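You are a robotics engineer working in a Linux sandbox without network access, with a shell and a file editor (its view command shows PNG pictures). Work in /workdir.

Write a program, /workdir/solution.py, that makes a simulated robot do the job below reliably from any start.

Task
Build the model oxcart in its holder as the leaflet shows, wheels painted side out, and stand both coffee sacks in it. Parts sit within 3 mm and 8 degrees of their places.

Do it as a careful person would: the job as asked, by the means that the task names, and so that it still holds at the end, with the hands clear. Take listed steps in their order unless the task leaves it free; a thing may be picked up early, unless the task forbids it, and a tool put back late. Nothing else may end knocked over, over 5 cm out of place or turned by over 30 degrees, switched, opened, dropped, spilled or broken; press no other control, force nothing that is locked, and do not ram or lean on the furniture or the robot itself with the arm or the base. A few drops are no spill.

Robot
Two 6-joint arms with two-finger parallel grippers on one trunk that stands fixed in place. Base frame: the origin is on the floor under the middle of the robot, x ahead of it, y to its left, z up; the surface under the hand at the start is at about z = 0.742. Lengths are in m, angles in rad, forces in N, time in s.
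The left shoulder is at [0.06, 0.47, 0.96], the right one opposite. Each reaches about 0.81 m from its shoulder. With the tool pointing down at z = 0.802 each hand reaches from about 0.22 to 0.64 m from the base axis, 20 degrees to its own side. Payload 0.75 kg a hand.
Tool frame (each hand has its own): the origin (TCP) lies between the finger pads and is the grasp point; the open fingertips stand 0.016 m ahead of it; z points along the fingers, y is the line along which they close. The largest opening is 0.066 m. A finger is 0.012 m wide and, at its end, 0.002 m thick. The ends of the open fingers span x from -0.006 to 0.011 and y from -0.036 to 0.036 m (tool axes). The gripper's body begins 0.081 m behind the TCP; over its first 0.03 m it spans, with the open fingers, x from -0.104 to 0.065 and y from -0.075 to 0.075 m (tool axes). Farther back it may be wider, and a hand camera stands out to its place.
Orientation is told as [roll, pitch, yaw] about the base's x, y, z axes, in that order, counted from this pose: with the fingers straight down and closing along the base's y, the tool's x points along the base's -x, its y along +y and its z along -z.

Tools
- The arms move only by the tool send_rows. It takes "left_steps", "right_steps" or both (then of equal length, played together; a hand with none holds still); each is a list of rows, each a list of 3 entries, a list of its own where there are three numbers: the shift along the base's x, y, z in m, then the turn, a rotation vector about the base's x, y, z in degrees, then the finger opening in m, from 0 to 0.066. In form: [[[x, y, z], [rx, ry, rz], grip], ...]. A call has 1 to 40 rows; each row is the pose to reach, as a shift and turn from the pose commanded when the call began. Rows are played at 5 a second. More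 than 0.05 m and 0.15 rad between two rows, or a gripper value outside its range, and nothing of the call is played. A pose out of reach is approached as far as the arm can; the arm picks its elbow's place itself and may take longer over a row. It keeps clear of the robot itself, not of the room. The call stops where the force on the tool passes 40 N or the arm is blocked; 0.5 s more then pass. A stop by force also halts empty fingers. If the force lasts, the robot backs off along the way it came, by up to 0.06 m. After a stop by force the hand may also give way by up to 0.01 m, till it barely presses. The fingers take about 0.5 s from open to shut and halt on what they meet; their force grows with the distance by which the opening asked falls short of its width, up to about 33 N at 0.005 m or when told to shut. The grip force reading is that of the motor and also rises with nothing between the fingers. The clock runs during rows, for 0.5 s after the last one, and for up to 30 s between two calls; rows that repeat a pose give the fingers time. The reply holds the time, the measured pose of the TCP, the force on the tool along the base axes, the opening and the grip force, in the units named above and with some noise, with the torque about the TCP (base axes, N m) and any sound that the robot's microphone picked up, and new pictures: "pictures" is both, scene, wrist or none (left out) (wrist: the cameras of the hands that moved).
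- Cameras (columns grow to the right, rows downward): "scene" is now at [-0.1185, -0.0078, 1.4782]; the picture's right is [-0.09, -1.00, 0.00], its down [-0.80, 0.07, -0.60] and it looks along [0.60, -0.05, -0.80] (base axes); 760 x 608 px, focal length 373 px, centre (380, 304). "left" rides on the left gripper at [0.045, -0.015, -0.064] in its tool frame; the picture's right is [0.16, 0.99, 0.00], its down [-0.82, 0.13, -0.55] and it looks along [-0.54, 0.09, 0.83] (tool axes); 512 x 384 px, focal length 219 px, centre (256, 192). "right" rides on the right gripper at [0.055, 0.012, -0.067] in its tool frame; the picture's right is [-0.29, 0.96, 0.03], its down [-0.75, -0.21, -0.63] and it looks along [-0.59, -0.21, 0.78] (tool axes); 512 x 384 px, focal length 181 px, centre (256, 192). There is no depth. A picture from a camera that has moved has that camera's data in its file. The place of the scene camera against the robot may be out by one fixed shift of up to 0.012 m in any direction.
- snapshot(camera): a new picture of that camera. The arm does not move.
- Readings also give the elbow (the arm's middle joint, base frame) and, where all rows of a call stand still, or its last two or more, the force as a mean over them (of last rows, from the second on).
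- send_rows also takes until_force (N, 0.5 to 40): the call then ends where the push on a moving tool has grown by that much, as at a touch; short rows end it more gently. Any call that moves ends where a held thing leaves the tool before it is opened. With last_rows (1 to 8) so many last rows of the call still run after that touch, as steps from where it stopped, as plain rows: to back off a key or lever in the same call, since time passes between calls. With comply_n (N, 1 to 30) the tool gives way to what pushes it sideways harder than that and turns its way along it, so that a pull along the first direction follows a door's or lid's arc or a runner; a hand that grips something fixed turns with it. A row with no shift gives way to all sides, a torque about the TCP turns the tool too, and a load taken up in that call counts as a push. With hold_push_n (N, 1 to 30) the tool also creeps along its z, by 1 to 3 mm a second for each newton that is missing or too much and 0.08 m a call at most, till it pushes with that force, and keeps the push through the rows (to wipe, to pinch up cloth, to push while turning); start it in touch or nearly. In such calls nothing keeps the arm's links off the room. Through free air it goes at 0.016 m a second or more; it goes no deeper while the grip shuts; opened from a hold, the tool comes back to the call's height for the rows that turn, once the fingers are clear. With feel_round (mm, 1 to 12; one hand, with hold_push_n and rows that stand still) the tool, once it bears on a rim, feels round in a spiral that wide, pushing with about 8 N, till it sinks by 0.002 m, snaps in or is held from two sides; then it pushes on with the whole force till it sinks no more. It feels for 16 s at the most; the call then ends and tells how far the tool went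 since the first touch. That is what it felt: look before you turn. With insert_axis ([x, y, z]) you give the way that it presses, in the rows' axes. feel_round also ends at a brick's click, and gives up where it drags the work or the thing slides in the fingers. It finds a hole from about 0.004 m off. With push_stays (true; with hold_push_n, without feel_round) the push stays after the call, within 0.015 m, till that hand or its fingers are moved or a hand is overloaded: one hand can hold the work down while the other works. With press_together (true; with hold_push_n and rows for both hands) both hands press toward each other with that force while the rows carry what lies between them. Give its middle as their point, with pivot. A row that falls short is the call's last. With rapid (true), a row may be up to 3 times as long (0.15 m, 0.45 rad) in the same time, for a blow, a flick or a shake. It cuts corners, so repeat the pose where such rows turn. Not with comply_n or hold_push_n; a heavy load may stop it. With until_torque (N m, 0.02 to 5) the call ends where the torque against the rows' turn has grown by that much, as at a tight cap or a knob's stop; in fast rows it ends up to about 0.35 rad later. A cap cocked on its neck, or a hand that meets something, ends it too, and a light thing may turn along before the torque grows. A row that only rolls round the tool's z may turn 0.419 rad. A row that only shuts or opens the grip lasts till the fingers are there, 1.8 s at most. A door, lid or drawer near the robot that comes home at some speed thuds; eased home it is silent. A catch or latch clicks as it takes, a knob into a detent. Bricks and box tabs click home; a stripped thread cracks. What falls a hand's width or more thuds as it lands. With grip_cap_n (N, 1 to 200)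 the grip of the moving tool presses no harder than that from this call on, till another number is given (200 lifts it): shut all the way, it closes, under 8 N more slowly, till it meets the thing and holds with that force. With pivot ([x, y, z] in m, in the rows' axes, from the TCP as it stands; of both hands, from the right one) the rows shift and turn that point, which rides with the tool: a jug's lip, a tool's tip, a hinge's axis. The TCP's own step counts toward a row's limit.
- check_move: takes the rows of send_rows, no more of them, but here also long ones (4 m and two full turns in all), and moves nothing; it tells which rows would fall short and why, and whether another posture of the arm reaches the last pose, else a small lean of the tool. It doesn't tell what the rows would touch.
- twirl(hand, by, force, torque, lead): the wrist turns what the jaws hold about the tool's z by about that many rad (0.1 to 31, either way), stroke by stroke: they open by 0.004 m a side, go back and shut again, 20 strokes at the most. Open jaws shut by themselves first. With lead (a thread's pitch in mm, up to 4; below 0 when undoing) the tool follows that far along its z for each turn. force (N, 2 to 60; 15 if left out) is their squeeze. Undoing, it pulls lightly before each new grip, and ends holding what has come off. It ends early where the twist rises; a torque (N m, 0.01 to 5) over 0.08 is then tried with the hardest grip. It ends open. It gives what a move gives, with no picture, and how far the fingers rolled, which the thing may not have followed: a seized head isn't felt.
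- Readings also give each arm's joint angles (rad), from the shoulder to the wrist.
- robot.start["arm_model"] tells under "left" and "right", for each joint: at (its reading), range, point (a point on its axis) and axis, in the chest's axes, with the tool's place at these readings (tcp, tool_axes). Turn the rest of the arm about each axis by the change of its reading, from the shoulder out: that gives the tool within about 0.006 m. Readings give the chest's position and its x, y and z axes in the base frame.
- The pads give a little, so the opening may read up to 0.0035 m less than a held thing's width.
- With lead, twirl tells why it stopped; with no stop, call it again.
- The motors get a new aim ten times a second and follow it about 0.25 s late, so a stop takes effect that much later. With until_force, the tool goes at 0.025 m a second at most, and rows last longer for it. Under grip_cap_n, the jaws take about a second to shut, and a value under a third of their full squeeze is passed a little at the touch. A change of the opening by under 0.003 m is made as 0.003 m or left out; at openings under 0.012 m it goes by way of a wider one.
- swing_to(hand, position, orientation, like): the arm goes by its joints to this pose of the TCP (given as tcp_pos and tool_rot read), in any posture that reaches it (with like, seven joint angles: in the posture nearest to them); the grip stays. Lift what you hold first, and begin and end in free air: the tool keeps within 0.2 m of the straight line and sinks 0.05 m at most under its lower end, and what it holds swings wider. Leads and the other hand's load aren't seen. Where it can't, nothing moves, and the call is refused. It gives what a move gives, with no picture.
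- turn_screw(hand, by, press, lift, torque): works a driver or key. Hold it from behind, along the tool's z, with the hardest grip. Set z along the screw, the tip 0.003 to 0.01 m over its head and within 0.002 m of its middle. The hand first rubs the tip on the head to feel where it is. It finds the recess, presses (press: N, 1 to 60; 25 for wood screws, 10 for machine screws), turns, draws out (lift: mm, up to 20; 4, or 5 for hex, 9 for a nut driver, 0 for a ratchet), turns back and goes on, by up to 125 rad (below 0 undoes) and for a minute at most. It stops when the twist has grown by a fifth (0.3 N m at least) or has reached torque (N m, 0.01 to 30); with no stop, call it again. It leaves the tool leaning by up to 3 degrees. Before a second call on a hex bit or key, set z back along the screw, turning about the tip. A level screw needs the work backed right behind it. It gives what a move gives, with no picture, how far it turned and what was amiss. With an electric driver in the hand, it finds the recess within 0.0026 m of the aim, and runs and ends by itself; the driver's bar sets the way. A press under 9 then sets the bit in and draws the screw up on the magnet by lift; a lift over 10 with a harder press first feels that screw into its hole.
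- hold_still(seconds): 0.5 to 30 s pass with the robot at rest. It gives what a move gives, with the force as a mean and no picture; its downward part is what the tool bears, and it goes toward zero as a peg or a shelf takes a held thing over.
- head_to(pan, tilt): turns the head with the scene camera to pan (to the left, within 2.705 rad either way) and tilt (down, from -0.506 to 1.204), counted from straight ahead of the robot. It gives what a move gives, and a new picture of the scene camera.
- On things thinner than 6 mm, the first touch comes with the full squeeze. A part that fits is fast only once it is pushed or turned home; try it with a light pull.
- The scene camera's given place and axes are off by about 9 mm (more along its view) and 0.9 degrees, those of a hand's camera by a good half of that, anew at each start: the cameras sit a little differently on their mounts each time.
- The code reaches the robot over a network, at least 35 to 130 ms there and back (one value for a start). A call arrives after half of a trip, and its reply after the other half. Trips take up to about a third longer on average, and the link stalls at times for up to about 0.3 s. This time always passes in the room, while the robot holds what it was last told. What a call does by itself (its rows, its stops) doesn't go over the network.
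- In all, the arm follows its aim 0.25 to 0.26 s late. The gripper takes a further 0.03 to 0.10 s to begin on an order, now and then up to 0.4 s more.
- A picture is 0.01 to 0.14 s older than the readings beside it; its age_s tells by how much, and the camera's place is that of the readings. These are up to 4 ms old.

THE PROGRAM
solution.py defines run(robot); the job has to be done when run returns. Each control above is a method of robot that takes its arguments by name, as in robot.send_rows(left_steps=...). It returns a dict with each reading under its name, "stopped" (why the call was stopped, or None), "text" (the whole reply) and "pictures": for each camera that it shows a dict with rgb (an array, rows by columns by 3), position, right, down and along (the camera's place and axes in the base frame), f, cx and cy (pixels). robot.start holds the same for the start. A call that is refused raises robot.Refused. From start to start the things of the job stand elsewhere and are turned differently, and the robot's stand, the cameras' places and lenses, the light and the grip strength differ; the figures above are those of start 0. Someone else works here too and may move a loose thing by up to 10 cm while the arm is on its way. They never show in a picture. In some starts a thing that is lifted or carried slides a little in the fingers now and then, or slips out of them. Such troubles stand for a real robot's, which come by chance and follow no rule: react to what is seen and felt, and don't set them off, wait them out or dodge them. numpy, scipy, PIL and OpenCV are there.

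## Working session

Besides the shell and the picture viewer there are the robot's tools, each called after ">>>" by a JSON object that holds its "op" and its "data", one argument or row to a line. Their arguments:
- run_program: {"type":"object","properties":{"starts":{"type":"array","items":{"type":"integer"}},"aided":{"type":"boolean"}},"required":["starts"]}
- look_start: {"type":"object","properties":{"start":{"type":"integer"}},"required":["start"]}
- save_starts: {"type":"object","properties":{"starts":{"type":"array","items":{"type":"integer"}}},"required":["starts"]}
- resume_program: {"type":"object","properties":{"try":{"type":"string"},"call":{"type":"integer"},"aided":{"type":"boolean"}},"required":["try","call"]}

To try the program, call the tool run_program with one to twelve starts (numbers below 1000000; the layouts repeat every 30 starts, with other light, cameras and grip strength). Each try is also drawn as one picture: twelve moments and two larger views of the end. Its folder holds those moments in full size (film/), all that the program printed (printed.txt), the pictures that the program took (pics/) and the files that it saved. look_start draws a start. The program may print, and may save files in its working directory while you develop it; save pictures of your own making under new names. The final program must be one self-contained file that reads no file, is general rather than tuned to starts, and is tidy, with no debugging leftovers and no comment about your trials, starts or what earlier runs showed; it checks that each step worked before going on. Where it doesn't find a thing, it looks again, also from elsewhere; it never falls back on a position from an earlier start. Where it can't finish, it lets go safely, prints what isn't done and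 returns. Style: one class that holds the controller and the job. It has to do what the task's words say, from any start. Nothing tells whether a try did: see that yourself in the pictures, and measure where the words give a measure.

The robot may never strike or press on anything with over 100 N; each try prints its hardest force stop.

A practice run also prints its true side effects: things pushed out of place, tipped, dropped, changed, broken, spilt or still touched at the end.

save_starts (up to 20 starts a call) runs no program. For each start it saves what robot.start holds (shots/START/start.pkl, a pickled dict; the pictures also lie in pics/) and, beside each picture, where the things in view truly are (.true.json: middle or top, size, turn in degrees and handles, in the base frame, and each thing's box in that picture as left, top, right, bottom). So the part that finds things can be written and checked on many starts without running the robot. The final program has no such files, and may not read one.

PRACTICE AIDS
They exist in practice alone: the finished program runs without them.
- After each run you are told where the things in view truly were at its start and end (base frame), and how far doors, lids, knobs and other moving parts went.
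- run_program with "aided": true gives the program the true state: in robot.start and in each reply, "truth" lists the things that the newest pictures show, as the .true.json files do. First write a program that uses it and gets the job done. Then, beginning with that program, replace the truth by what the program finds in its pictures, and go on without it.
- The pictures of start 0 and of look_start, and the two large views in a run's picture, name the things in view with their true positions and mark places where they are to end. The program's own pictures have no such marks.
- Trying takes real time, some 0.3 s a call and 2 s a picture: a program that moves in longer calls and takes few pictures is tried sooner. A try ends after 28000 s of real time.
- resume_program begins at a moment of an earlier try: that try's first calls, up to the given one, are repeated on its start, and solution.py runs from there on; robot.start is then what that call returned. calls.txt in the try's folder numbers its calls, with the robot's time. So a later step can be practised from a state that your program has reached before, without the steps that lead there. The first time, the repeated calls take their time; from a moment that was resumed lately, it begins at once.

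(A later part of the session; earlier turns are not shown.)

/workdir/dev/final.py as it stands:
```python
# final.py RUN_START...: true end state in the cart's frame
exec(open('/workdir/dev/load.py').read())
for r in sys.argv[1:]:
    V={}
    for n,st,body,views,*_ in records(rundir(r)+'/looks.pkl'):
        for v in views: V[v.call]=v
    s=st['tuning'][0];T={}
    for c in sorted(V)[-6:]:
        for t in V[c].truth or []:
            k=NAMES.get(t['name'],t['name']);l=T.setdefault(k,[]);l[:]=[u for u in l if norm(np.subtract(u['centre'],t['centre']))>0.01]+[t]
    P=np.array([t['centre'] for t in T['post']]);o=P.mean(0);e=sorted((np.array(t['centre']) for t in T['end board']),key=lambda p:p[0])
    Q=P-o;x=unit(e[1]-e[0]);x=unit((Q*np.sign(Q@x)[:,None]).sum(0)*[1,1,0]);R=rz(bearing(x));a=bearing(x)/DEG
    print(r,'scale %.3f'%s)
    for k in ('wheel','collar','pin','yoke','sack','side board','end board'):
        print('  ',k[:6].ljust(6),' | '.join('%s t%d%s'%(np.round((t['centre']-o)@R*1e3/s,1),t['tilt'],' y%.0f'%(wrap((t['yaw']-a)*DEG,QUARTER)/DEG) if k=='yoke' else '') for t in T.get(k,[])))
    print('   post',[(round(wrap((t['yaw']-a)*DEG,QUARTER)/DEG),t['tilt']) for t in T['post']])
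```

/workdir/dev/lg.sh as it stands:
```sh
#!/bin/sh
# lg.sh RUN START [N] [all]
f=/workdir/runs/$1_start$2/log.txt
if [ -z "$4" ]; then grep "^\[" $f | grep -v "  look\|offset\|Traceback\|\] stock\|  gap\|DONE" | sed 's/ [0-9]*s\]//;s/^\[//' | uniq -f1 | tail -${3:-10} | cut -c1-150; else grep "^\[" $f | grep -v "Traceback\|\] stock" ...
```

```bash
cd /workdir && dev/lg.sh 029 127 1117 1400 | cut -c1-200 | head -120
```

```text
1117 look sack 0.88/0.47 rS72:0.9 rC171:0.5 d [0.1 -0.2 0.1 0.3 0.1 -0.0] w [-0.9 0.4 -0.2]
1117 PLAN 16 sack  fR55 [458.8 -345.1 766.7]
1124 look sack 0.83/0.53 lS187:0.7 lC66:0.9 lS171:0.9 lC180:0.7 rS72:0.9 rC13:0.3 d [0.4 0.0 -0.1 0.3 0.4 -0.2] w [-1.6 0.2 0.5]
1127 look sack 0.92/0.60 lS161:0.9 lC180:0.7 rS73:1.0 rC14:0.4 d [-0.2 -0.1 0.1 0.3 -0.2 -0.0] w [-0.1 0.0 0.3]
1128 offset [50.5 1.0 0.5]
1130 look sack 0.93/0.60 lS139:0.9 lC180:0.7 rS73:1.0 rC15:0.4 d [0.1 -0.2 0.1 0.3 0.1 0.0] w [-0.7 -0.3 -0.6]
1130 offset [49.9 1.4 0.6]
1130 offset [49.9 1.4 0.6]
1131 offset [42.8 0.8 0.2]
1132 offset [33.3 1.3 0.3]
1133 offset [22.9 0.9 0.1]
1134 offset [9.7 0.9 0.1]
1135 offset [1.0 0.9 0.1]
1135 offset [1.0 0.9 0.1]
1137 look sack 0.91/0.59 lS68:0.9 lC179:0.7 rS73:0.9 rC11:0.6 d [-0.1 0.5 -0.6 -0.1 -0.5 -0.4] w [0.2 -0.7 1.0]
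1137 offset [2.0 1.5 0.5]
1140 look sack 0.93/0.60 lS70:0.9 lC179:0.7 rS73:1.0 rC12:0.5 d [-0.1 0.0 -0.0 0.2 -0.1 -0.2] w [-0.0 0.1 0.2]
1141 offset [2.0 0.4 0.0]
1143 look sack 0.92/0.60 lS65:0.9 lC179:0.7 rS72:0.9 rC11:0.6 d [-0.0 0.0 -0.1 0.1 -0.0 -0.1] w [0.1 -0.1 0.1]
1143 offset [2.1 0.5 0.1]
1143 offset [2.1 0.5 0.1]
1143 offset [2.1 0.5 0.1]
1145 look sack 0.92/0.59 lS65:0.9 lC179:0.8 rS72:0.9 rC11:0.7 d [0.0 0.0 -0.0 0.0 -0.0 -0.0] w [-0.0 -0.0 0.1]
1145 offset [2.1 0.5 0.1]
1150 offset [3.8 1.3 0.5]
1150 offset [3.8 1.3 0.5]
1150 look sack 0.89/0.60 lS96:0.9 lC179:0.7 rS103:0.9 rC27:0.6 d [0.5 -0.5 -0.7 0.0 0.0 0.0] w [0.5 -0.5 -0.7]
1150 offset [2.3 1.0 0.5]
1165 look sack 0.84/0.59 rS118:0.9 rC153:0.7 lS121:0.8 lC153:0.7 lS125:0.9 lC198:0.8 d [-0.3 0.0 -0.5 0.0 0.0 -0.0] w [-0.3 0.0 -0.5]
1165 offset [1.5 2.2 0.2]
1165 TROUBLE the sack isn't in its place
1165 offset [1.5 2.2 0.2]
1165 PLAN 16 sack  pL22>fL22 [544.2 64.8 821.3]
1169 look sack 0.88/0.56 lS158:0.9 lC16:0.4 d [-0.0 -0.3 -0.5 0.3 -0.0 0.6] w [-0.0 -0.3 -0.5]
1171 look sack 0.87/0.55 lS158:0.9 lC16:0.5 lS180:0.9 lC11:0.3 d [0.0 -0.3 -0.2 0.0 -0.1 0.5] w [0.0 -0.3 -0.2]
1173 look sack 0.87/0.54 lS158:0.9 lC16:0.5 lS180:0.9 lC11:0.4 lS184:0.9 lC8:0.4 d [0.0 -0.1 0.0 0.1 -0.2 -0.1] w [0.0 -0.1 0.0]
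1174 gap 20.3 of 19.89
1176 look sack 0.85/0.58 lS143:0.9 lC49:0.8 d [0.0 0.0 0.1 -0.1 0.1 0.2] w [0.6 0.3 0.2]
1176 PLAN 16 sack  fL22 [546.7 62.8 892.8]
1184 look sack 0.88/0.60 rS134:0.8 rC108:0.5 rS124:0.9 rC211:0.7 lS142:0.9 lC88:0.7 d [-0.1 0.0 0.0 0.0 -0.0 -0.1] w [-1.1 0.3 -1.1]
1187 look sack 0.90/0.62 lS142:0.9 lC78:0.7 rS114:0.9 rC212:0.7 d [0.2 -0.1 0.1 0.1 0.2 -0.0] w [0.9 1.0 0.5]
1188 offset [50.7 0.9 0.1]
1190 look sack 0.91/0.62 lS144:0.9 lC70:0.7 rS120:0.9 rC211:0.7 d [-0.0 0.3 0.2 -0.2 0.0 -0.4] w [-0.4 -0.3 -0.0]
1190 offset [50.7 1.1 0.3]
1190 offset [50.7 1.1 0.3]
1191 offset [44.3 0.8 0.3]
1192 offset [37.0 0.7 0.3]
1193 offset [27.3 1.8 0.1]
1194 offset [20.2 1.6 0.4]
1195 offset [12.7 0.8 0.6]
1196 offset [2.3 0.6 0.5]
1197 offset [1.0 0.9 0.3]
1197 offset [1.0 0.9 0.3]
1199 look sack 0.80/0.50 lS143:0.8 lC9:0.6 rS82:0.8 rC212:0.7 d [0.1 -0.2 0.4 0.2 0.2 -0.1] w [0.6 -0.6 0.3]
1199 offset [1.3 0.1 0.7]
1204 offset [1.8 0.6 0.6]
1204 offset [1.8 0.6 0.6]
1204 look sack 0.79/0.52 rS88:0.8 rC212:0.7 lS162:0.8 lC54:0.7 d [-0.4 0.1 -0.3 0.0 0.1 0.4] w [-0.4 0.1 -0.3]
1204 offset [0.8 2.0 0.2]
1219 look sack 0.84/0.57 rS113:0.9 rC169:0.7 lS116:0.8 lC128:0.8 lS123:0.9 lC178:0.9 d [-0.8 -0.0 -0.9 0.1 0.1 -0.4] w [-0.8 -0.0 -0.9]
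1219 offset [1.1 3.2 0.5]
1219 TROUBLE the sack isn't in its place
1219 offset [1.1 3.2 0.5]
1219 PLAN 16 sack  pL33>fL33 [539.2 65.4 821.0]
1223 look sack 0.88/0.57 lS157:0.9 lC52:0.7 d [0.6 0.7 0.0 0.1 -0.3 0.4] w [0.6 0.7 0.0]
1225 look sack 0.87/0.55 lS160:0.9 lC75:0.8 lS176:0.9 lC32:0.7 d [0.1 -0.0 0.0 0.0 -0.1 0.1] w [0.1 -0.0 0.0]
1228 look sack 0.87/0.54 lS160:0.9 lC74:0.8 lS177:0.8 lC31:0.7 lS176:0.9 lC25:0.7 d [0.1 -0.2 -0.1 -0.0 -0.0 0.6] w [0.1 -0.2 -0.1]
1229 gap 20.3 of 19.89
1231 look sack 0.86/0.63 lS132:0.9 lC66:0.7 d [0.0 -0.0 -0.0 0.2 0.0 -0.3] w [-0.2 0.2 -0.0]
1231 PLAN 16 sack  fL33 [541.1 65.2 892.1]
1237 look sack 0.78/0.50 rS146:0.8 rC149:0.6 rS144:0.7 rC128:0.6 lS132:0.9 lC22:0.6 d [0.0 0.1 -0.1 -0.6 -0.1 0.7] w [0.0 1.5 0.0]
1240 look sack 0.80/0.52 lS132:0.9 lC22:0.6 rS126:0.7 rC129:0.7 d [0.0 -0.1 0.0 -0.2 0.1 0.5] w [0.4 -0.4 0.1]
1241 offset [54.6 0.8 0.3]
1243 look sack 0.81/0.55 lS132:0.9 lC22:0.6 rS119:0.7 rC129:0.7 d [-0.0 -0.0 0.0 -0.1 0.0 0.2] w [0.2 0.0 -0.2]
1243 offset [54.3 0.7 0.3]
1243 offset [54.3 0.7 0.3]
1244 offset [48.7 1.0 0.6]
1245 offset [41.2 0.5 0.4]
1246 offset [33.8 1.0 0.3]
1247 offset [24.8 0.5 0.3]
1248 offset [15.6 1.1 0.4]
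1249 offset [5.0 1.5 0.3]
1250 offset [1.6 1.2 0.3]
1250 offset [1.6 1.2 0.3]
1252 look sack 0.90/0.55 lS133:0.9 lC17:0.5 rS55:0.9 rC129:0.7 d [-0.1 -0.1 -0.0 -0.1 -0.1 0.4] w [0.1 0.5 0.0]
1252 offset [1.6 0.9 0.4]
1257 offset [2.7 0.8 0.3]
1257 offset [2.7 0.8 0.3]
1257 look sack 0.94/0.59 rS77:1.0 rC130:0.7 lS159:0.9 lC50:0.8 d [-0.2 -1.8 0.5 -0.1 -0.2 -0.5] w [-0.2 -1.8 0.5]
1257 offset [1.8 3.0 0.3]
1272 look sack 0.85/0.58 lS112:0.8 lC194:0.8 rS112:0.9 rC174:0.7 lS130:0.9 lC229:0.8 d [-0.2 -0.5 -1.2 -0.2 0.2 -0.5] w [-0.2 -0.5 -1.2]
1272 offset [1.3 3.4 0.5]
1272 TROUBLE the sack isn't in its place
1272 FAILED sack
1286 look sack 0.85/0.55 rS83:0.9 rC53:0.7 rS118:1.0 rC67:0.5 rS117:0.9 rC142:0.7 d [-0.6 0.2 -1.4 0.1 0.1 -0.4] w [-0.6 0.2 -1.4]
1286 SEEK sack True ([542.4 62.9 820.9] [0.0 -0.0 1.0]) [(0.78 422) (0.7 401) (0.76 402) (0.39 358) (0.36 413) (0.27 291) (0.27 467) (0.35 289) (0.21 479)]
1286 offset [1.1 3.1 0.4]
1286 PLAN 16 sack  pL55>fL55 [542.4 62.9 820.9]
1290 look sack 0.96/0.66 lS132:1.0 lC58:0.9 d [1.2 0.5 0.6 0.1 0.3 0.9] w [1.2 0.5 0.6]
1292 look sack 0.97/0.66 lS132:1.0 lC57:0.9 lS146:1.0 lC9:1.0 d [0.3 0.4 0.2 0.0 -0.1 -1.2] w [0.3 0.4 0.2]
1296 look sack 0.96/0.67 lS132:0.9 lC58:0.9 lS148:1.0 lC9:1.0 lS156:1.0 lC0:0.0 d [0.7 -0.4 0.1 0.0 -0.2 0.0] w [0.7 -0.4 0.1]
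1297 gap 20.3 of 19.89
1299 look sack 0.97/0.67 lS86:1.0 lC18:0.9 d [-0.0 0.0 0.0 -0.1 -0.0 -0.0] w [0.1 0.3 0.0]
1299 PLAN 16 sack  fL55 [544.7 64.3 890.1]
1305 look sack 0.90/0.58 rS104:0.8 rC218:0.5 rS71:0.9 rC240:0.5 lS85:1.0 lC21:0.9 d [0.1 -0.1 -0.1 -0.3 0.1 0.3] w [0.2 1.5 0.8]
1308 look sack 0.95/0.64 lS83:1.0 lC18:0.9 rS69:0.9 rC245:0.5 d [-0.1 0.0 0.1 0.3 -0.0 -0.1] w [-0.1 0.2 -0.1]
1309 offset [51.5 0.8 0.3]
1311 look sack 0.92/0.63 lS84:1.0 lC9:1.0 rS60:0.9 rC245:0.5 d [-0.1 0.0 0.0 0.1 -0.1 -0.1] w [-0.3 -0.3 -0.8]
1311 offset [50.7 1.0 0.5]
1311 offset [50.7 1.0 0.5]
1312 offset [42.2 0.4 0.3]
1313 offset [33.9 0.2 0.3]
1314 offset [23.6 0.4 0.0]
1315 offset [12.2 0.2 0.2]
1316 offset [1.8 0.8 0.3]
1316 offset [1.8 0.8 0.3]
1318 look sack 0.93/0.66 lS85:1.0 lC1:0.0 rS13:0.8 rC242:0.5 d [0.2 -0.0 -0.1 -0.1 0.1 0.1] w [-0.4 0.3 -0.4]
1318 offset [1.3 0.7 0.2]
1323 offset [1.8 1.3 0.4]
1323 offset [1.8 1.3 0.4]
```

```bash
cd /workdir && python dev/final.py 029_127 029_101 029_178 029_129 029_102 029_105 029_122 029_124 2>&1 | cut -c1-250 | head -60
```

```text
029_127 scale 0.995
   wheel  [  0.4  66.7 -53.3] t90 | [  0.1 -66.7 -53.3] t90
   collar [ -0.5 -82.8 -53.3] t90 | [  0.1  83.9 -53.3] t90
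   pin    [-183.     1.2  -34.2] t0 | [ -0.7 -94.9 -50.3] t4 | [  0.3  96.  -50.3] t4
   yoke   [-183.     1.2  -36.2] t0 y0
   sack   [-25.6  -0.5   9. ] t0 | [24.9 -1.5  9. ] t0
   side b [-0.3 39.4  2. ] t0 | [ -1.1 -38.3   2. ] t0
   end bo [60.5  1.   2. ] t0 | [-59.9  -0.1   2. ] t0
   post [(0, 0), (-1, 0), (0, 0), (-2, 0)]
029_101 scale 0.969
   wheel  [  0.7  65.7 -53.7] t90 | [ -0.2 -66.2 -53.7] t90
   collar [ -0.5  82.4 -53.7] t90 | [ -0.2 -83.9 -53.7] t90
   pin    [ -0.1  94.9 -49.6] t4 | [ -0.4 -94.3 -49.6] t4 | [-181.7   -0.3  -35.1] t0
   yoke   [-182.6    0.8  -37.2] t0 y0
   sack   
   side b [  1.1 -37.3   2.1] t0 | [ 0.5 37.6  2.1] t0
   end bo [-60.    0.    2.1] t0 | [60.5 -0.6  2.1] t0
   post [(0, 0), (-1, 0), (-1, 0), (-1, 0)]
029_178 scale 0.989
   wheel  [  0.2  66.7 -53.6] t90 | [  0.3 -66.7 -53.6] t90
   collar [  0.1  83.9 -53.6] t90 | [ -0.6 -83.9 -53.6] t90
   pin    [-183.2   -0.5  -35.4] t0 | [ -0.   95.  -49.5] t4 | [  0.5 -95.  -49.5] t5
   yoke   [-183.2    0.5  -37.4] t0 y-1
   sack   [-26.5   0.8   9.1] t0 | [25.  -0.8  9.1] t0
   side b [  0.1 -37.4   2. ] t0 | [ 0.4 38.4  2. ] t0
   end bo [61.4  0.5  2. ] t0 | [-59.9   0.5   2. ] t0
   post [(-1, 0), (1, 0), (-1, 0), (1, 0)]
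029_129 scale 1.027
   wheel  [  0.3  66.2 -53.6] t90 | [  0.6 -66.8 -53.6] t90
   collar [  0.  -83.4 -53.6] t90 | [  0.   83.9 -53.6] t90
   pin    [  0.   94.6 -49.7] t4 | [ -0.1 -95.1 -49.7] t5 | [-182.9    0.2  -35.1] t0
   yoke   [-182.9    0.2  -37. ] t0 y1
   sack   [25.5  0.3  8.8] t0 | [-25.4   0.2   8.8] t0
   side b [  0.3 -38.4   1.9] t0 | [ 0.7 38.8  1.9] t0
   end bo [60.6 -0.   1.9] t0 | [-59.7  -0.5   1.9] t0
   post [(4, 0), (-2, 0), (0, 0), (0, 0)]
029_102 scale 0.968
   wheel  [  0.1  68.2 -52.7] t90 | [ -1.1 -67.2 -52.7] t90
   collar [  0.4  84.8 -52.7] t90 | [ -0.4 -84.8 -52.7] t90
   pin    [-182.9    1.1  -34.1] t0 | [  0.6  96.1 -49.6] t4 | [ -1.6 -95.1 -49.6] t4
   yoke   [-182.9    1.1  -36.2] t0 y0
   sack   
   side b [ 0.7 38.2  2.1] t0 | [ -0.7 -38.2   2.1] t0
   end bo [60.   0.   2.1] t0 | [-60.   -0.    2.1] t0
   post [(1, 0), (-1, 0), (0, 0), (-1, 0)]
029_105 scale 0.954
   wheel  [  0.7  66.2 -53.5] t90 | [ -0.2 -66.2 -53.5] t90
   collar [ -0.3 -83.  -53.5] t90 | [ -0.2  84.1 -53.5] t90
   pin    [ -0.  -94.6 -49.3] t5 | [-181.6    0.1  -34.6] t0 | [  0.6  94.6 -49.3] t5
   yoke   [-181.6    0.1  -36.7] t0 y-1
   sack   
   side b [-0.2 38.9  2.1] t0 | [  0.8 -37.9   2.1] t0
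   end bo [60.2  0.   2.1] t0 | [-58.5   0.9   2.1] t0
   post [(-3, 0), (4, 0), (0, 0), (-4, 0)]
029_122 scale 1.019
   wheel  [ -0.2  66.6 -53. ] t90 | [  0.2 -66.1 -53. ] t90
   collar [ -0.4  83.3 -53. ] t90 | [  0.4 -82.8 -53. ] t90
   pin    [-182.4   -0.2  -34.3] t0 | [  0.2 -94.6 -50. ] t3 | [ -0.2  95.1 -50. ] t5
   yoke   [-182.4   -0.2  -36.3] t0 y-0
   sack   [-25.1   1.    8.8] t0 | [27.2 -2.3  8.8] t0
```

```bash
cd /workdir && cat src/30_vision.py
```

```text
# ---------------------------------------------------------------- matching models to pictures

def chroma(colours):
    colours = np.asarray(colours, np.float32) + 6
    return colours / (3 * grey(colours))


def likeness(colours, paint):
    """How well colours (..., 3) agree with a paint, allowing for shade and sheen."""
    hue = chroma(paint) - 1 / 3
    depth = norm(hue)
    seen = chroma(colours) - 1 / 3
    along = dot(seen, hue) / (depth + 1e-6)
    across = np.maximum(dot(seen, seen) - along ** 2, 0)
    return np.exp(-0.5 * (across / 0.06 ** 2 + (along - depth) ** 2 / (0.04 + 0.25 * depth) ** 2))


def project(view, points):
    """Pixels of points that are given in the camera's axes."""
    return points[..., :2] / np.maximum(points[..., 2:], 1e-4) * view.f + view.centre


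def in_frame(view, pixels, border=4):
    height, width = view.rgb.shape[:2]
    return ((np.abs(pixels[..., 0] - width / 2) < width / 2 - border)
            & (np.abs(pixels[..., 1] - height / 2) < height / 2 - border))


def look_up(image, pixels):
    pixels = np.ascontiguousarray(pixels, np.float32)
    return cv2.remap(image, pixels, None, cv2.INTER_LINEAR, borderMode=cv2.BORDER_REPLICATE)


def visible_edges(view, shape, placed, screens, pitch=2.0, most=450, framed=True):
    """Samples of the shape's edges that show in the view; placed maps mm to camera axes.

    A screen is (shape, matrix from the camera's axes to its mm, margin in mm).
    """
    eye = np.linalg.inv(placed)[:3, 3]
    sight = unit(eye - shape.at)
    first, second = dot(sight, shape.first), dot(sight, shape.second)
    outline = first * second < 0
    index = np.flatnonzero(outline | ((shape.kind != SMOOTH) & (np.minimum(first, second) > 0.12)))
    at, along = apply(placed, shape.at[index]), shape.along[index] @ placed[:3, :3].T
    pixel = project(view, at)
    span = norm(project(view, at + along) - pixel) * shape.length[index]
    span *= (at[:, 2] > 0.04) & (in_frame(view, pixel) | (not framed))
    index = index[shape.rank[index] * max(pitch, span.sum() / most) < span]
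    lifted = shape.at[index] + 0.3 * unit(shape.first[index] + shape.second[index])
    keep = cast(shape, eye, lifted) == 1
    for other, back, swell in screens:
        keep[keep] = cast(other, back[:3, 3], apply(back @ placed, lifted[keep]), swell) == 1
    index = index[keep]
    at = apply(placed, shape.at[index])
    plane = np.cross(at, shape.along[index] @ placed[:3, :3].T)
    plane *= (np.sign((plane * (shape.outward[index] @ placed[:3, :3].T)).sum(axis=1))
              / norm(plane[:, :2]))[:, None]
    lever = (plane * view.f / at[:, 2:])[:, :, None] * np.c_[shape.at[index], np.ones(len(index))][:, None, :]
    return Record(index=index, pixel=project(view, at), normal=plane[:, :2], lever=lever.reshape(-1, 12),
                  paint=shape.paint[index], around=shape.around[index],
                  crease=(shape.kind[index] == CREASE) & ~outline[index])


def find_steps(view, edges, reach):
    """Rates each place across each edge sample as the true edge, and keeps the best few."""
    offsets = np.arange(-reach - 2, reach + 2.1, 0.5)
    pixels = edges.pixel[:, None] + edges.normal[:, None] * offsets[:, None]
    sideways = edges.normal[:, None, ::-1] * [0.8, -0.8]
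    colour = sum(look_up(view.rgb, pixels + k * sideways).astype(np.float32) for k in (-1, 0, 1)) / 3
    inner, outer = colour[:, 1:-7], colour[:, 7:-1]
    change = colour[:, 6:-2] - colour[:, 2:-6]
    change = change - 0.4 * grey(change)
    contrast = norm(change)
    floor = 3 + 0.04 * grey(inner + outer)[..., 0]
    paint = PALETTE[edges.paint][:, None]
    inside, outside = likeness(inner, paint), likeness(outer, paint)
    fits = np.where(edges.crease[:, None], 0.1 + 0.6 * np.sqrt(inside * outside),
                    0.1 + 0.5 * inside + 0.5 * np.clip(2 * (inside - outside), -0.1, 0.8))
    darker = np.clip(0.3 + 3 * np.log((outer.max(axis=2) + 8) / (inner.max(axis=2) + 8)), 0.03, 1)
    fits = np.where(np.isin(edges.paint, (PAINTS.index("hole"), PAINTS.index("black")))[:, None]
                    & ~edges.crease[:, None], darker, fits)
    fits = np.where(edges.paint[:, None] == PAINTS.index("burlap"), np.maximum(fits, darker * inside), fits)
    fits[edges.paint == PAINTS.index("plain")] = 0.6
    expected = unit(PALETTE[edges.around] - PALETTE[edges.paint])[:, None]
    agreement = np.clip(dot(outer - inner, expected) / (norm(outer - inner) + 1), 0.3, 1) ** 3
    fits = np.where(edges.around[:, None] > 0, agreement, fits)
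    rating = fits * contrast ** 2 / (contrast ** 2 + floor ** 2)
    before, here, after = contrast[:, :-2], contrast[:, 1:-1], contrast[:, 2:]
    rating = rating[:, 1:-1] * ((here >= before) & (here > after))
    place = offsets[5:-5] + 0.25 * np.clip((after - before) / (2 * here - before - after + 1e-6), -1, 1)
    best = np.argsort(-rating, axis=1)[:, :8]
    edges.place, edges.rating = np.take_along_axis(place, best, 1), np.take_along_axis(rating, best, 1)


def support(place, rating, moved, blur):
    """How well the found steps back each edge sample when it is moved by so many pixels."""
    return rating * np.exp(-0.5 * ((place - moved[:, None]) / blur) ** 2)


def settle_fit(slopes, place, rating, weight, origin, step, blurs):
    """Iterates soft matches and least squares under a unit prior about -origin."""
    for blur in blurs:
        moved = slopes @ step
        share = support(place, rating, moved, blur)
        share /= share.sum(axis=1, keepdims=True) + 0.15
        trust = weight / max(blur * 0.6, 0.4) ** 2
        information = slopes.T @ (slopes * (trust * share.sum(axis=1))[:, None]) + np.eye(len(step))
        step = np.linalg.solve(information, slopes.T @ (trust * (share * place).sum(axis=1)) - origin)
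    merit = weight @ np.log(1 + support(place, rating, slopes @ step, 0.8).max(axis=1) / 0.15)
    return merit - 0.25 * ((origin + step) ** 2).sum(), step, information


def likely_steps(slopes, place, rating, weight, rng, count=3000):
    """The best few of many draws from the prior, taken along the ways that move the picture most."""
    _, strength, ways = np.linalg.svd(slopes * np.sqrt(weight / weight.sum())[:, None], full_matrices=False)
    ways = ways[:max(1, min(4, (strength > 1.2).sum()))]
    blur = np.clip(strength[0] / 4, 1.5, 3)
    reach = int(np.abs(place).max()) + 6
    grid = np.arange(-reach, reach + 1, dtype=np.float32)
    misses = np.minimum(((np.float32(place.T)[..., None] - grid) / np.float32(blur)) ** 2, 30)
    table = (np.float32(rating.T)[..., None] * np.exp(-0.5 * misses)).max(axis=0)
    draws = rng.normal(size=(count, len(ways))) * 1.2
    moved = np.clip(np.rint(draws @ (ways @ slopes.T)).astype(int) + reach, 0, 2 * reach)
    merit = table[np.arange(len(table)), moved] @ weight - 0.1 * (draws ** 2).sum(axis=1)
    steps = []
    for _ in range(6):
        best = merit.argmax()
        steps.append(draws[best] @ ways)
        merit[norm((draws - draws[best]) * strength[:len(ways)]) < 1.5 * blur] = -np.inf
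    return steps


def fit_models(sights, place_all, mean, covariance, rounds=3):
    """Finds the unknowns that lay the models on the pictures.

    place_all(values) gives each sight's model-to-camera matrix. Returns the values and their
    covariance, and notes on each sight how much of it shows and how well it agrees.
    """
    spread, axes = np.linalg.eigh(covariance)
    root = axes * np.sqrt(np.maximum(spread, 1e-16))
    placed = place_all(mean)
    change = np.stack([(place_all(mean + 1e-5 * e) - placed)[:, :3].reshape(-1, 12) / 1e-5
                       for e in np.eye(len(mean))], axis=2) @ root
    state, information = np.zeros(len(mean)), np.eye(len(mean))
    rng = np.random.default_rng(0)
    for stage in range(rounds):
        shown = []
        for sight, matrix, slope in zip(sights, place_all(mean + root @ state), change):
            edges = visible_edges(sight.view, sight.shape, matrix, sight.screens)
            sight.edges, sight.count, sight.score = edges, len(edges.index), 0.0
            if sight.count >= 6:
                edges.slopes = edges.lever @ slope
                doubt = np.percentile(norm(edges.slopes), 80)
                find_steps(sight.view, edges, int(np.clip(3 * doubt + 2, 4, (45, 8, 4)[min(stage, 2)])))
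                edges.weight = np.full(sight.count, 1 / (2 + sight.count / 60))
                shown.append(sight)
        if not shown:
            return mean, covariance
        data = [np.concatenate([getattr(s.edges, name) for s in shown]) for name in ("slopes", "place", "rating", "weight")]
        starts = [np.zeros(len(mean))]
        if stage == 0 and np.percentile(norm(data[0]), 90) > 1.5:
            starts += likely_steps(*data, rng)
        blurs = ((3, 2.2, 1.6, 1.2, 0.9, 0.8), (1.6, 1.2, 0.9, 0.7), (0.8, 0.65, 0.6))[min(stage, 2)]
        _, step, information = max((settle_fit(*data, state, start, blurs) for start in starts), key=lambda r: r[0])
        state = state + step
        for sight in shown:
            edges = sight.edges
            edges.backing = support(edges.place, edges.rating, edges.slopes @ step, 0.9).max(axis=1)
            sight.score = np.average(np.minimum(edges.backing / 0.4, 1), weights=1 - 0.65 * edges.crease)
    return mean + root @ state, root @ np.linalg.solve(information, root.T)


def darkness(sight):
    """How much darker the picture is just inside a sight's outline than just outside it."""
    if not sight.count:
        return 0.0
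    colours = np.float32(look_up(sight.view.rgb, sight.edges.pixel[:, None] + sight.edges.normal[:, None] * [[-1.5], [1.5]]))
    return np.minimum(np.diff(grey(colours), axis=1), 60).mean()


def shrunk(view, step):
    """The view's colours and edge directions as bytes, with one cell to so many pixels."""
    if step not in view.cache:
        colours = cv2.GaussianBlur(view.rgb.astype(np.float32), (0, 0), 0.55 * step)[::step, ::step]
        across, down = (cv2.Sobel(colours - 0.4 * grey(colours), -1, *order) / 4
                        for order in ((1, 0), (0, 1)))
        xx, yy, xy = dot(across, across), dot(down, down), dot(across, down)
        floor = (4 + 0.08 * grey(colours)[..., 0]) ** 2 + 0.25 * cv2.dilate(xx + yy, np.ones((3, 3)))
        gain = 1.25 / (xx + yy + floor)
        directions = np.dstack([(xx - yy) * gain, 2 * xy * gain, np.ones_like(gain)])
        view.cache[step] = np.uint8(colours + 0.5), np.uint8(100 * directions + 128.5)
    return view.cache[step]


def paint_map(view, step, paint):
    if (step, paint) not in view.cache:
        view.cache[step, paint] = np.uint8(255 * likeness(shrunk(view, step)[0], PALETTE[paint]))
    return view.cache[step, paint]


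def slide_over(view, shape, placed, offsets, step):
    """How well the shape's edges match at each offset (camera axes): summed rating and share in sight."""
    edges = visible_edges(view, shape, placed, (), pitch=step, most=70, framed=False)
    colours, directions = shrunk(view, step)
    total, shown = np.zeros(len(offsets)), np.zeros(len(offsets))
    for paint in np.unique(edges.paint):
        nx, ny = np.float32(edges.normal[edges.paint == paint].T[..., None])
        points = apply(placed, shape.at[edges.index[edges.paint == paint]])
        x, y, z = np.float32(points.T)[:, :, None] + np.float32(offsets.T)[:, None]
        u, v = (x * view.f / z + view.centre[0]) / step, (y * view.f / z + view.centre[1]) / step
        seen = np.float32(cv2.remap(directions, u, v, cv2.INTER_LINEAR, borderValue=(128,) * 3)) / 100 - 1.28
        rating = np.maximum(seen[..., 0] * (2 * nx * nx - 1) + seen[..., 1] * (2 * nx * ny), -0.2)
        if PAINTS[paint] in ("plain", "hole", "black"):
            rating *= 0.7
        else:
            inside, outside = (cv2.remap(paint_map(view, step, paint), u + k * nx, v + k * ny, cv2.INTER_LINEAR) / 255
                               for k in (-1.2, 1.8))
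            contrast = inside - outside
            if PAINTS[paint] == "burlap":
                dim, lit = (grey(np.float32(cv2.remap(colours, u + k * nx, v + k * ny, cv2.INTER_LINEAR)))[..., 0]
                            for k in (-1.2, 1.8))
                contrast = 4 * np.log((lit + 8) / (dim + 8))
            rating *= 0.25 + 0.5 * inside + np.clip(contrast, -0.25, 0.5)
        total += rating.sum(axis=0) / len(edges.index)
        shown += seen[..., 2].sum(axis=0) / len(edges.index)
    return total, shown


def groove_signs(sight):
    """How striped each of a post's four faces looks, and how well it shows."""
    across, along = np.meshgrid(np.linspace(-5, 5, 11), np.linspace(6, 46, 12))
    signs = np.zeros((2, 4))
    for face in range(4):
        axes = rz(face * QUARTER)
        points = np.c_[np.full(across.size, 8.4), across.ravel(), along.ravel()] @ axes.T
        seen = apply(sight.placed, points)
        pixels = project(sight.view, seen)
        shown = in_frame(sight.view, pixels) & (dot(unit(seen), unit(sight.placed[:3, :3] @ axes[:, 0])) < -0.2)
        for other, back, swell in sight.screens:
            shown &= cast(other, back[:3, 3], apply(back, seen), swell + 1) == 1
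        pixels = pixels.reshape(*across.shape, 2)[shown.reshape(across.shape).all(axis=1)]
        if len(pixels) >= 4:
            profile = np.log(grey(np.float32(look_up(sight.view.rgb, pixels))).mean(axis=0).ravel() + 4)
            sideways = unit(pixels[-1, 5] - pixels[0, 5])[::-1] * [1, -1]
            weight = np.clip(abs((pixels[0, -1] - pixels[0, 0]) @ sideways) - 2.5, 0, 16) ** 2 * len(pixels) / 400
            signs[:, face] = weight * min(max(profile[:3].mean(), profile[-3:].mean()) - profile[3:8].min(), 0.4), weight
    return signs
```

```bash
cd /workdir && cat src/50_class.py
```

```text
# ---------------------------------------------------------------- the controller and the job

SCALE, CART = 0, slice(1, 5)
MOUNT = {"scene": slice(5, 11), "left": slice(11, 17), "right": slice(17, 23)}
OFFSETS = {"left": slice(23, 29), "right": slice(29, 35)}
STRAY = np.array([1.2, 1.0, 1.0, 3.0, 3.0, 3.0]) * 1e-3
# How far a body may be from where it is thought to be, in mm and degrees; in the tool's axes if it is held.
FIXED, SEATED = (0.01,) * 6, (0.8, 0.8, 0.3, 1.2, 1.2, 3)
IN_BLOCK, LYING = (1.5, 1.5, 1, 0.7, 0.7, 1), (3, 3, 1, 0.7, 0.7, 5)
JUST_TAKEN, HELD, LET_GO = (2, 1, 2, 3, 6, 3), (0.8, 0.5, 0.8, 1.5, 3, 1.5), (1.5, 1.5, 2, 3, 3, 4)
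# The share of a body's outline that must be found for it to count as seen.
SHOWS = 0.45
# The share of its edges that stand out at all, where many run between faces of one colour.
PLAIN_EDGES = {"post": 0.72}


class Trouble(Exception):
    """A step went wrong; it may be tried again."""


class OxcartBuilder:
    def __init__(self, robot):
        self.robot = robot
        self.rng = np.random.default_rng(1)
        self.arms = {side: Record(side=side, grip=WIDE, held=None, width=0.0, stray=np.zeros(6), way=np.zeros(6, int),
                                  bias=np.zeros((2, 6))) for side in SIDES}
        self.tuning = np.zeros(35)
        self.tuning[SCALE] = 1
        self.table = 0.742
        self.bodies, self.latest = [], {}
        self.add_body("base plate", np.eye(4), 1)
        self.note(robot.start)
        for arm in self.arms.values():
            arm.aim = arm.read + lead(arm.read).mean(axis=0)
            arm.mount = inverse(links(arm.side, arm.read)[2]) @ self.stated_eye(robot.start["pictures"][arm.side])

    # ------------------------------------------------------------ what is where

    def note(self, reply):
        for side, arm in self.arms.items():
            if side + "_finger_gap" in reply:
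                coarse = np.delete(reply[side + "_joint angles"], 2) * READING_SIGNS[side]
                fine = joints_for(side, pose(links(side, coarse)[2][:3, :3], reply[side + "_tcp_pos"]))
                arm.read = fine if np.abs(fine - coarse).max() < 0.004 else coarse
                arm.gap = reply[side + "_finger_gap"]
        return reply

    @property
    def mm(self):
        """One millimetre of the models, in metres."""
        return self.tuning[SCALE] * MM

    def joints(self, arm):
        return arm.read + self.tuning[OFFSETS[arm.side]] + arm.stray

    def tool(self, arm):
        return links(arm.side, self.joints(arm))[2]

    def where(self, body):
        return self.tool(body.holder) @ body.pose if body.holder else body.pose

    def solid(self, body, frame=None):
        return body.shape, scaled(self.where(body) if frame is None else frame, body.size or self.tuning[SCALE])

    def robot_solids(self, side):
        return arm_solids(side, self.joints(self.arms[side]), self.arms[side].gap)

    def scenery(self, *without):
        return [self.solid(body) for body in self.bodies
                if body.known and not body.holder and not any(body is other for other in without)]

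    def obstacles(self, arm):
        """All that the arm keeps clear of, a missing body's last place included."""
        return [self.solid(body) for body in self.bodies
                if body.pose is not None and body.holder is not arm] + self.robot_solids(OTHER[arm.side])

    def carried(self, stand):
        return [body for body in self.bodies if body.stocked is stand]

    def middle(self, body):
        return apply(self.solid(body)[1], body.shape.middle)

    def room(self, movers, obstacles, far=20.0):
        """The least gap in mm from the movers to the obstacles and the table."""
        lowest = min(apply(matrix, shape.corners)[:, 2].min() for shape, matrix in movers)
        return clearance(movers, obstacles, min(far, (lowest - self.table) / MM))

    def overhang(self, points):
        """How far points lie beyond the part of the table that is sure to be there."""
        return (points[..., :2] @ self.tabletop[:, :2].T + self.tabletop[:, 2]).max(axis=-1)

    def arm_room(self, arm, joints, obstacles, far=20.0):
        movers = arm_solids(arm.side, joints, arm.gap)[:4]
        if arm.held:
            movers.append(self.solid(arm.held, links(arm.side, joints)[2] @ arm.held.pose))
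        return self.room(movers, obstacles, far)

    def add_body(self, kind, frame=None, size=None):
        body = Record(kind=kind, shape=SHAPES[kind], pose=frame, holder=None, known=frame is not None,
                      size=size, home=None, entered=None, stand=None, stocked=None, origin=None,
                      signs=0, setbacks=0, mishaps=[], pressed=False)
        self.bodies.append(body)
        return body

    # ------------------------------------------------------------ moving

    def play(self, arm, aims):
        """Sends joint aims as rows."""
        steps = [arm.aim]
        for joints in aims:
            twist = twist_between(links(arm.side, steps[-1])[2], links(arm.side, joints)[2])
            steps += list(np.linspace(steps[-1], joints, 2 + int(max(norm(twist[:3]) / 0.045, norm(twist[3:]) / 0.14)))[1:])
        for first in range(1, len(steps), 40):
            part, start = steps[first:first + 40], links(arm.side, arm.aim)[2]
            twists = [twist_between(start, links(arm.side, joints)[2]) for joints in part]
            rows = [[twist[:3].tolist(), (twist[3:] / DEG).tolist(), float(arm.grip)] for twist in twists]
            reply = self.note(self.robot.send_rows(**{arm.side + "_steps": rows}))
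            arm.aim = part[-1]
            if reply["stopped"] or np.abs(arm.aim - arm.read).max() > 0.12:
                self.reset_aims()
                raise Trouble(reply["stopped"] or "the arm is held back")

    def follow(self, arm, path, pace=0.03, free=True):
        """Moves along true joint angles, leading each joint by what its friction holds back.

        pace is the tool's way per row. In free air the lag that is left corrects the next move.
        """
        path = np.array([self.joints(arm), *path])
        path = np.vstack([path[:1]] + [np.linspace(a, b, 2 + int(np.abs(b - a).max() / 0.1))[1:]
                                       for a, b in zip(path, path[1:])])
        tools = [links(arm.side, joints)[2] for joints in path]
        twists = np.array([twist_between(a, b) for a, b in zip(tools, tools[1:])])
        effort = np.r_[0, np.cumsum(np.max([norm(twists[:, :3]) / pace, norm(twists[:, 3:]) / 0.115,
                                            np.abs(np.diff(path, axis=0)).max(axis=1) / 0.16], axis=0) + 1e-6)]
        count = int(effort[-1] + 1.5 * np.sqrt(min(effort[-1], 5))) + 1
        speed = np.minimum(np.minimum(np.arange(count) + 1, count - np.arange(count)), 4)
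        wanted = np.array([np.interp(np.cumsum(speed) / speed.sum() * effort[-1], effort, joint) for joint in path.T]).T
        aims, reached, moved = [arm.aim], arm.read.copy(), np.zeros(6, bool)
        for joints in wanted - (path[0] - arm.read):
            moving = np.abs(joints - reached) > np.where(moved & ((joints > reached) == arm.way), 0, 6e-4)
            arm.way = np.where(moving, joints > reached, arm.way)
            aims.append(np.where(moving, joints + np.choose(arm.way, lead(joints) + arm.bias), aims[-1]))
            reached, moved = np.where(moving, joints, reached), moved | moving
        self.play(arm, aims[1:] + aims[-1:])
        if free:
            miss = (reached - arm.read) * moved
            arm.bias = np.clip(arm.bias + miss * np.where(arm.way == [[0], [1]], 0.35, 0.15), -0.012, 0.012)

    def glide(self, arm, *tools, pace=0.012, free=True):
        """Moves the tool in straight lines."""
        frames = [self.tool(arm)]
        for tool in tools:
            start = frames[-1]
            twist = twist_between(start, tool)
            frames += [nudged(start, twist * u) for u in np.linspace(0, 1, 2 + int(norm(twist[:3]) / 0.01))[1:]]
        path = joints_for(arm.side, np.array(frames), strict=False)
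        if norm((links(arm.side, path[-1])[2] - frames[-1])[:3, 3]) > 0.01 or np.abs(np.diff(path, axis=0)).max() > 1:
            raise Trouble("out of reach")
        self.follow(arm, path[1:], pace, free)

    def relax(self, arm):
        """Takes back what the arm presses with."""
        self.play(arm, [arm.read + (lead(arm.read) + arm.bias).mean(axis=0)])

    def reach(self, arm, tool, tolerance=1.2):
        """Glides to a pose, and again until the readings are within so many mm of it or something holds it back."""
        bias = arm.bias
        for attempt in range(5):
            self.glide(arm, tool, pace=0.008)
            if norm((self.tool(arm) - tool) @ [*FINGER_TIPS, 1]) < tolerance * (1 + attempt / 5) * MM:
                return
        arm.bias = bias
        self.relax(arm)

    def route(self, arm, goal):
        """Joint angles along a clear way to the goal that keeps a load over the table, grown from both ends."""
        start, obstacles = self.joints(arm), self.obstacles(arm)
        ends = [(joints, self.arm_room(arm, joints, obstacles)) for joints in (start, goal)]
        lever = np.array([650, 650, 450, 200, 220, 110])

        def overhang(joints):
            return self.overhang(apply(links(arm.side, joints)[2], FINGER_TIPS)) if arm.held else 0

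        def is_clear(a, b, care=1.0):
            if max(map(overhang, np.linspace(a, b, 12))) > max(0, overhang(start), overhang(goal)) + 0.01 + (1 - care) ** 2:
                return False
            for joints in self.rng.permutation(np.linspace(a, b, 3 + int(norm((b - a) * lever) / 18))):
                margin = min([18 * care] + [min(0.6 * care * room, room - 1) + 0.08 * care * norm((joints - end) * lever)
                                            for end, room in ends])
                if self.arm_room(arm, joints, obstacles, margin + 1) < margin:
                    return False
            return True

        if is_clear(start, goal):
            return [goal]
        trees = [[start]], [[goal]]
        for attempt in range(600):
            grown, other, care = trees[attempt % 2], trees[1 - attempt % 2], 1 - attempt / 900
            path = grown[0] if attempt < 6 else grown[int(len(grown) * self.rng.uniform() ** 2)]
            tool = links(arm.side, path[-1])[2]
            way = 0.045 * (1 + attempt // 2) * UP if attempt < 6 else 0.025 * (self.rng.normal(size=3) + UP - tool[:3, 2])
            joints = joints_for(arm.side, shift(way) @ tool)
            if not np.abs(joints - path[-1]).max() < 1.2 or attempt > 12 and self.rng.uniform() < 0.4:
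                joints = path[-1] + self.rng.uniform(size=6) * self.rng.uniform() * (self.parking(arm) - path[-1])
            if is_clear(path[-1], joints, care):
                grown.append(path + [joints])
                for far in other[:1] + other[1:][-3:]:
                    if is_clear(joints, far[-1], care):
                        whole = grown[-1] + far[::-1]
                        return (whole[::-1] if attempt % 2 else whole)[1:]
        return None

    def travel(self, arm, *goals):
        """Goes to the first of the goals to which there is a way, if need be by way of the parking place."""
        for goal in (*goals, None, *goals):
            route = self.route(arm, self.parking(arm) if goal is None else goal)
            if route:
                fading = np.exp(-norm(route[-1] - self.joints(arm)))
                arm.stray, arm.bias = arm.stray * fading, arm.bias * fading
                self.follow(arm, route)
                if goal is not None:
                    return
        raise Trouble("no clear way")

    def set_grip(self, arm, opening):
        arm.grip = min(opening, WIDE)
        self.play(arm, [arm.aim] * 3)

    def parking(self, arm):
        return np.array([0.0, -0.45, 1.9, 0, 1.4, 0]) + 0.15 * np.sign(SHOULDERS[arm.side][1]) * np.eye(6)[0]

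    def park(self, arm):
        if np.abs(self.joints(arm) - self.parking(arm))[:3].max() > 0.1:
            self.travel(arm, self.parking(arm))

    def make_way(self, arm):
        """Parks the other arm, and this one before it if it bars the way."""
        try:
            self.park(self.arms[OTHER[arm.side]])
        except Trouble:
            self.park(arm)
            self.park(self.arms[OTHER[arm.side]])

    def reset_aims(self):
        """Makes the robot's commanded poses the ones that the rows are counted from."""
        for side, arm in self.arms.items():
            arm.aim = arm.read + lead(arm.read).mean(axis=0)
            tool = links(side, arm.aim)[2]
            r = tool[:3, :3] @ ry(np.pi)
            angles = [np.arctan2(r[2, 1], r[2, 2]), -np.arcsin(r[2, 0]), np.arctan2(r[1, 0], r[0, 0])]
            self.note(self.robot.swing_to(hand=side, position=tool[:3, 3].tolist(), orientation=list(map(float, angles)),
                                          like=np.insert(arm.aim * READING_SIGNS[side], 2, 0).tolist()))
```

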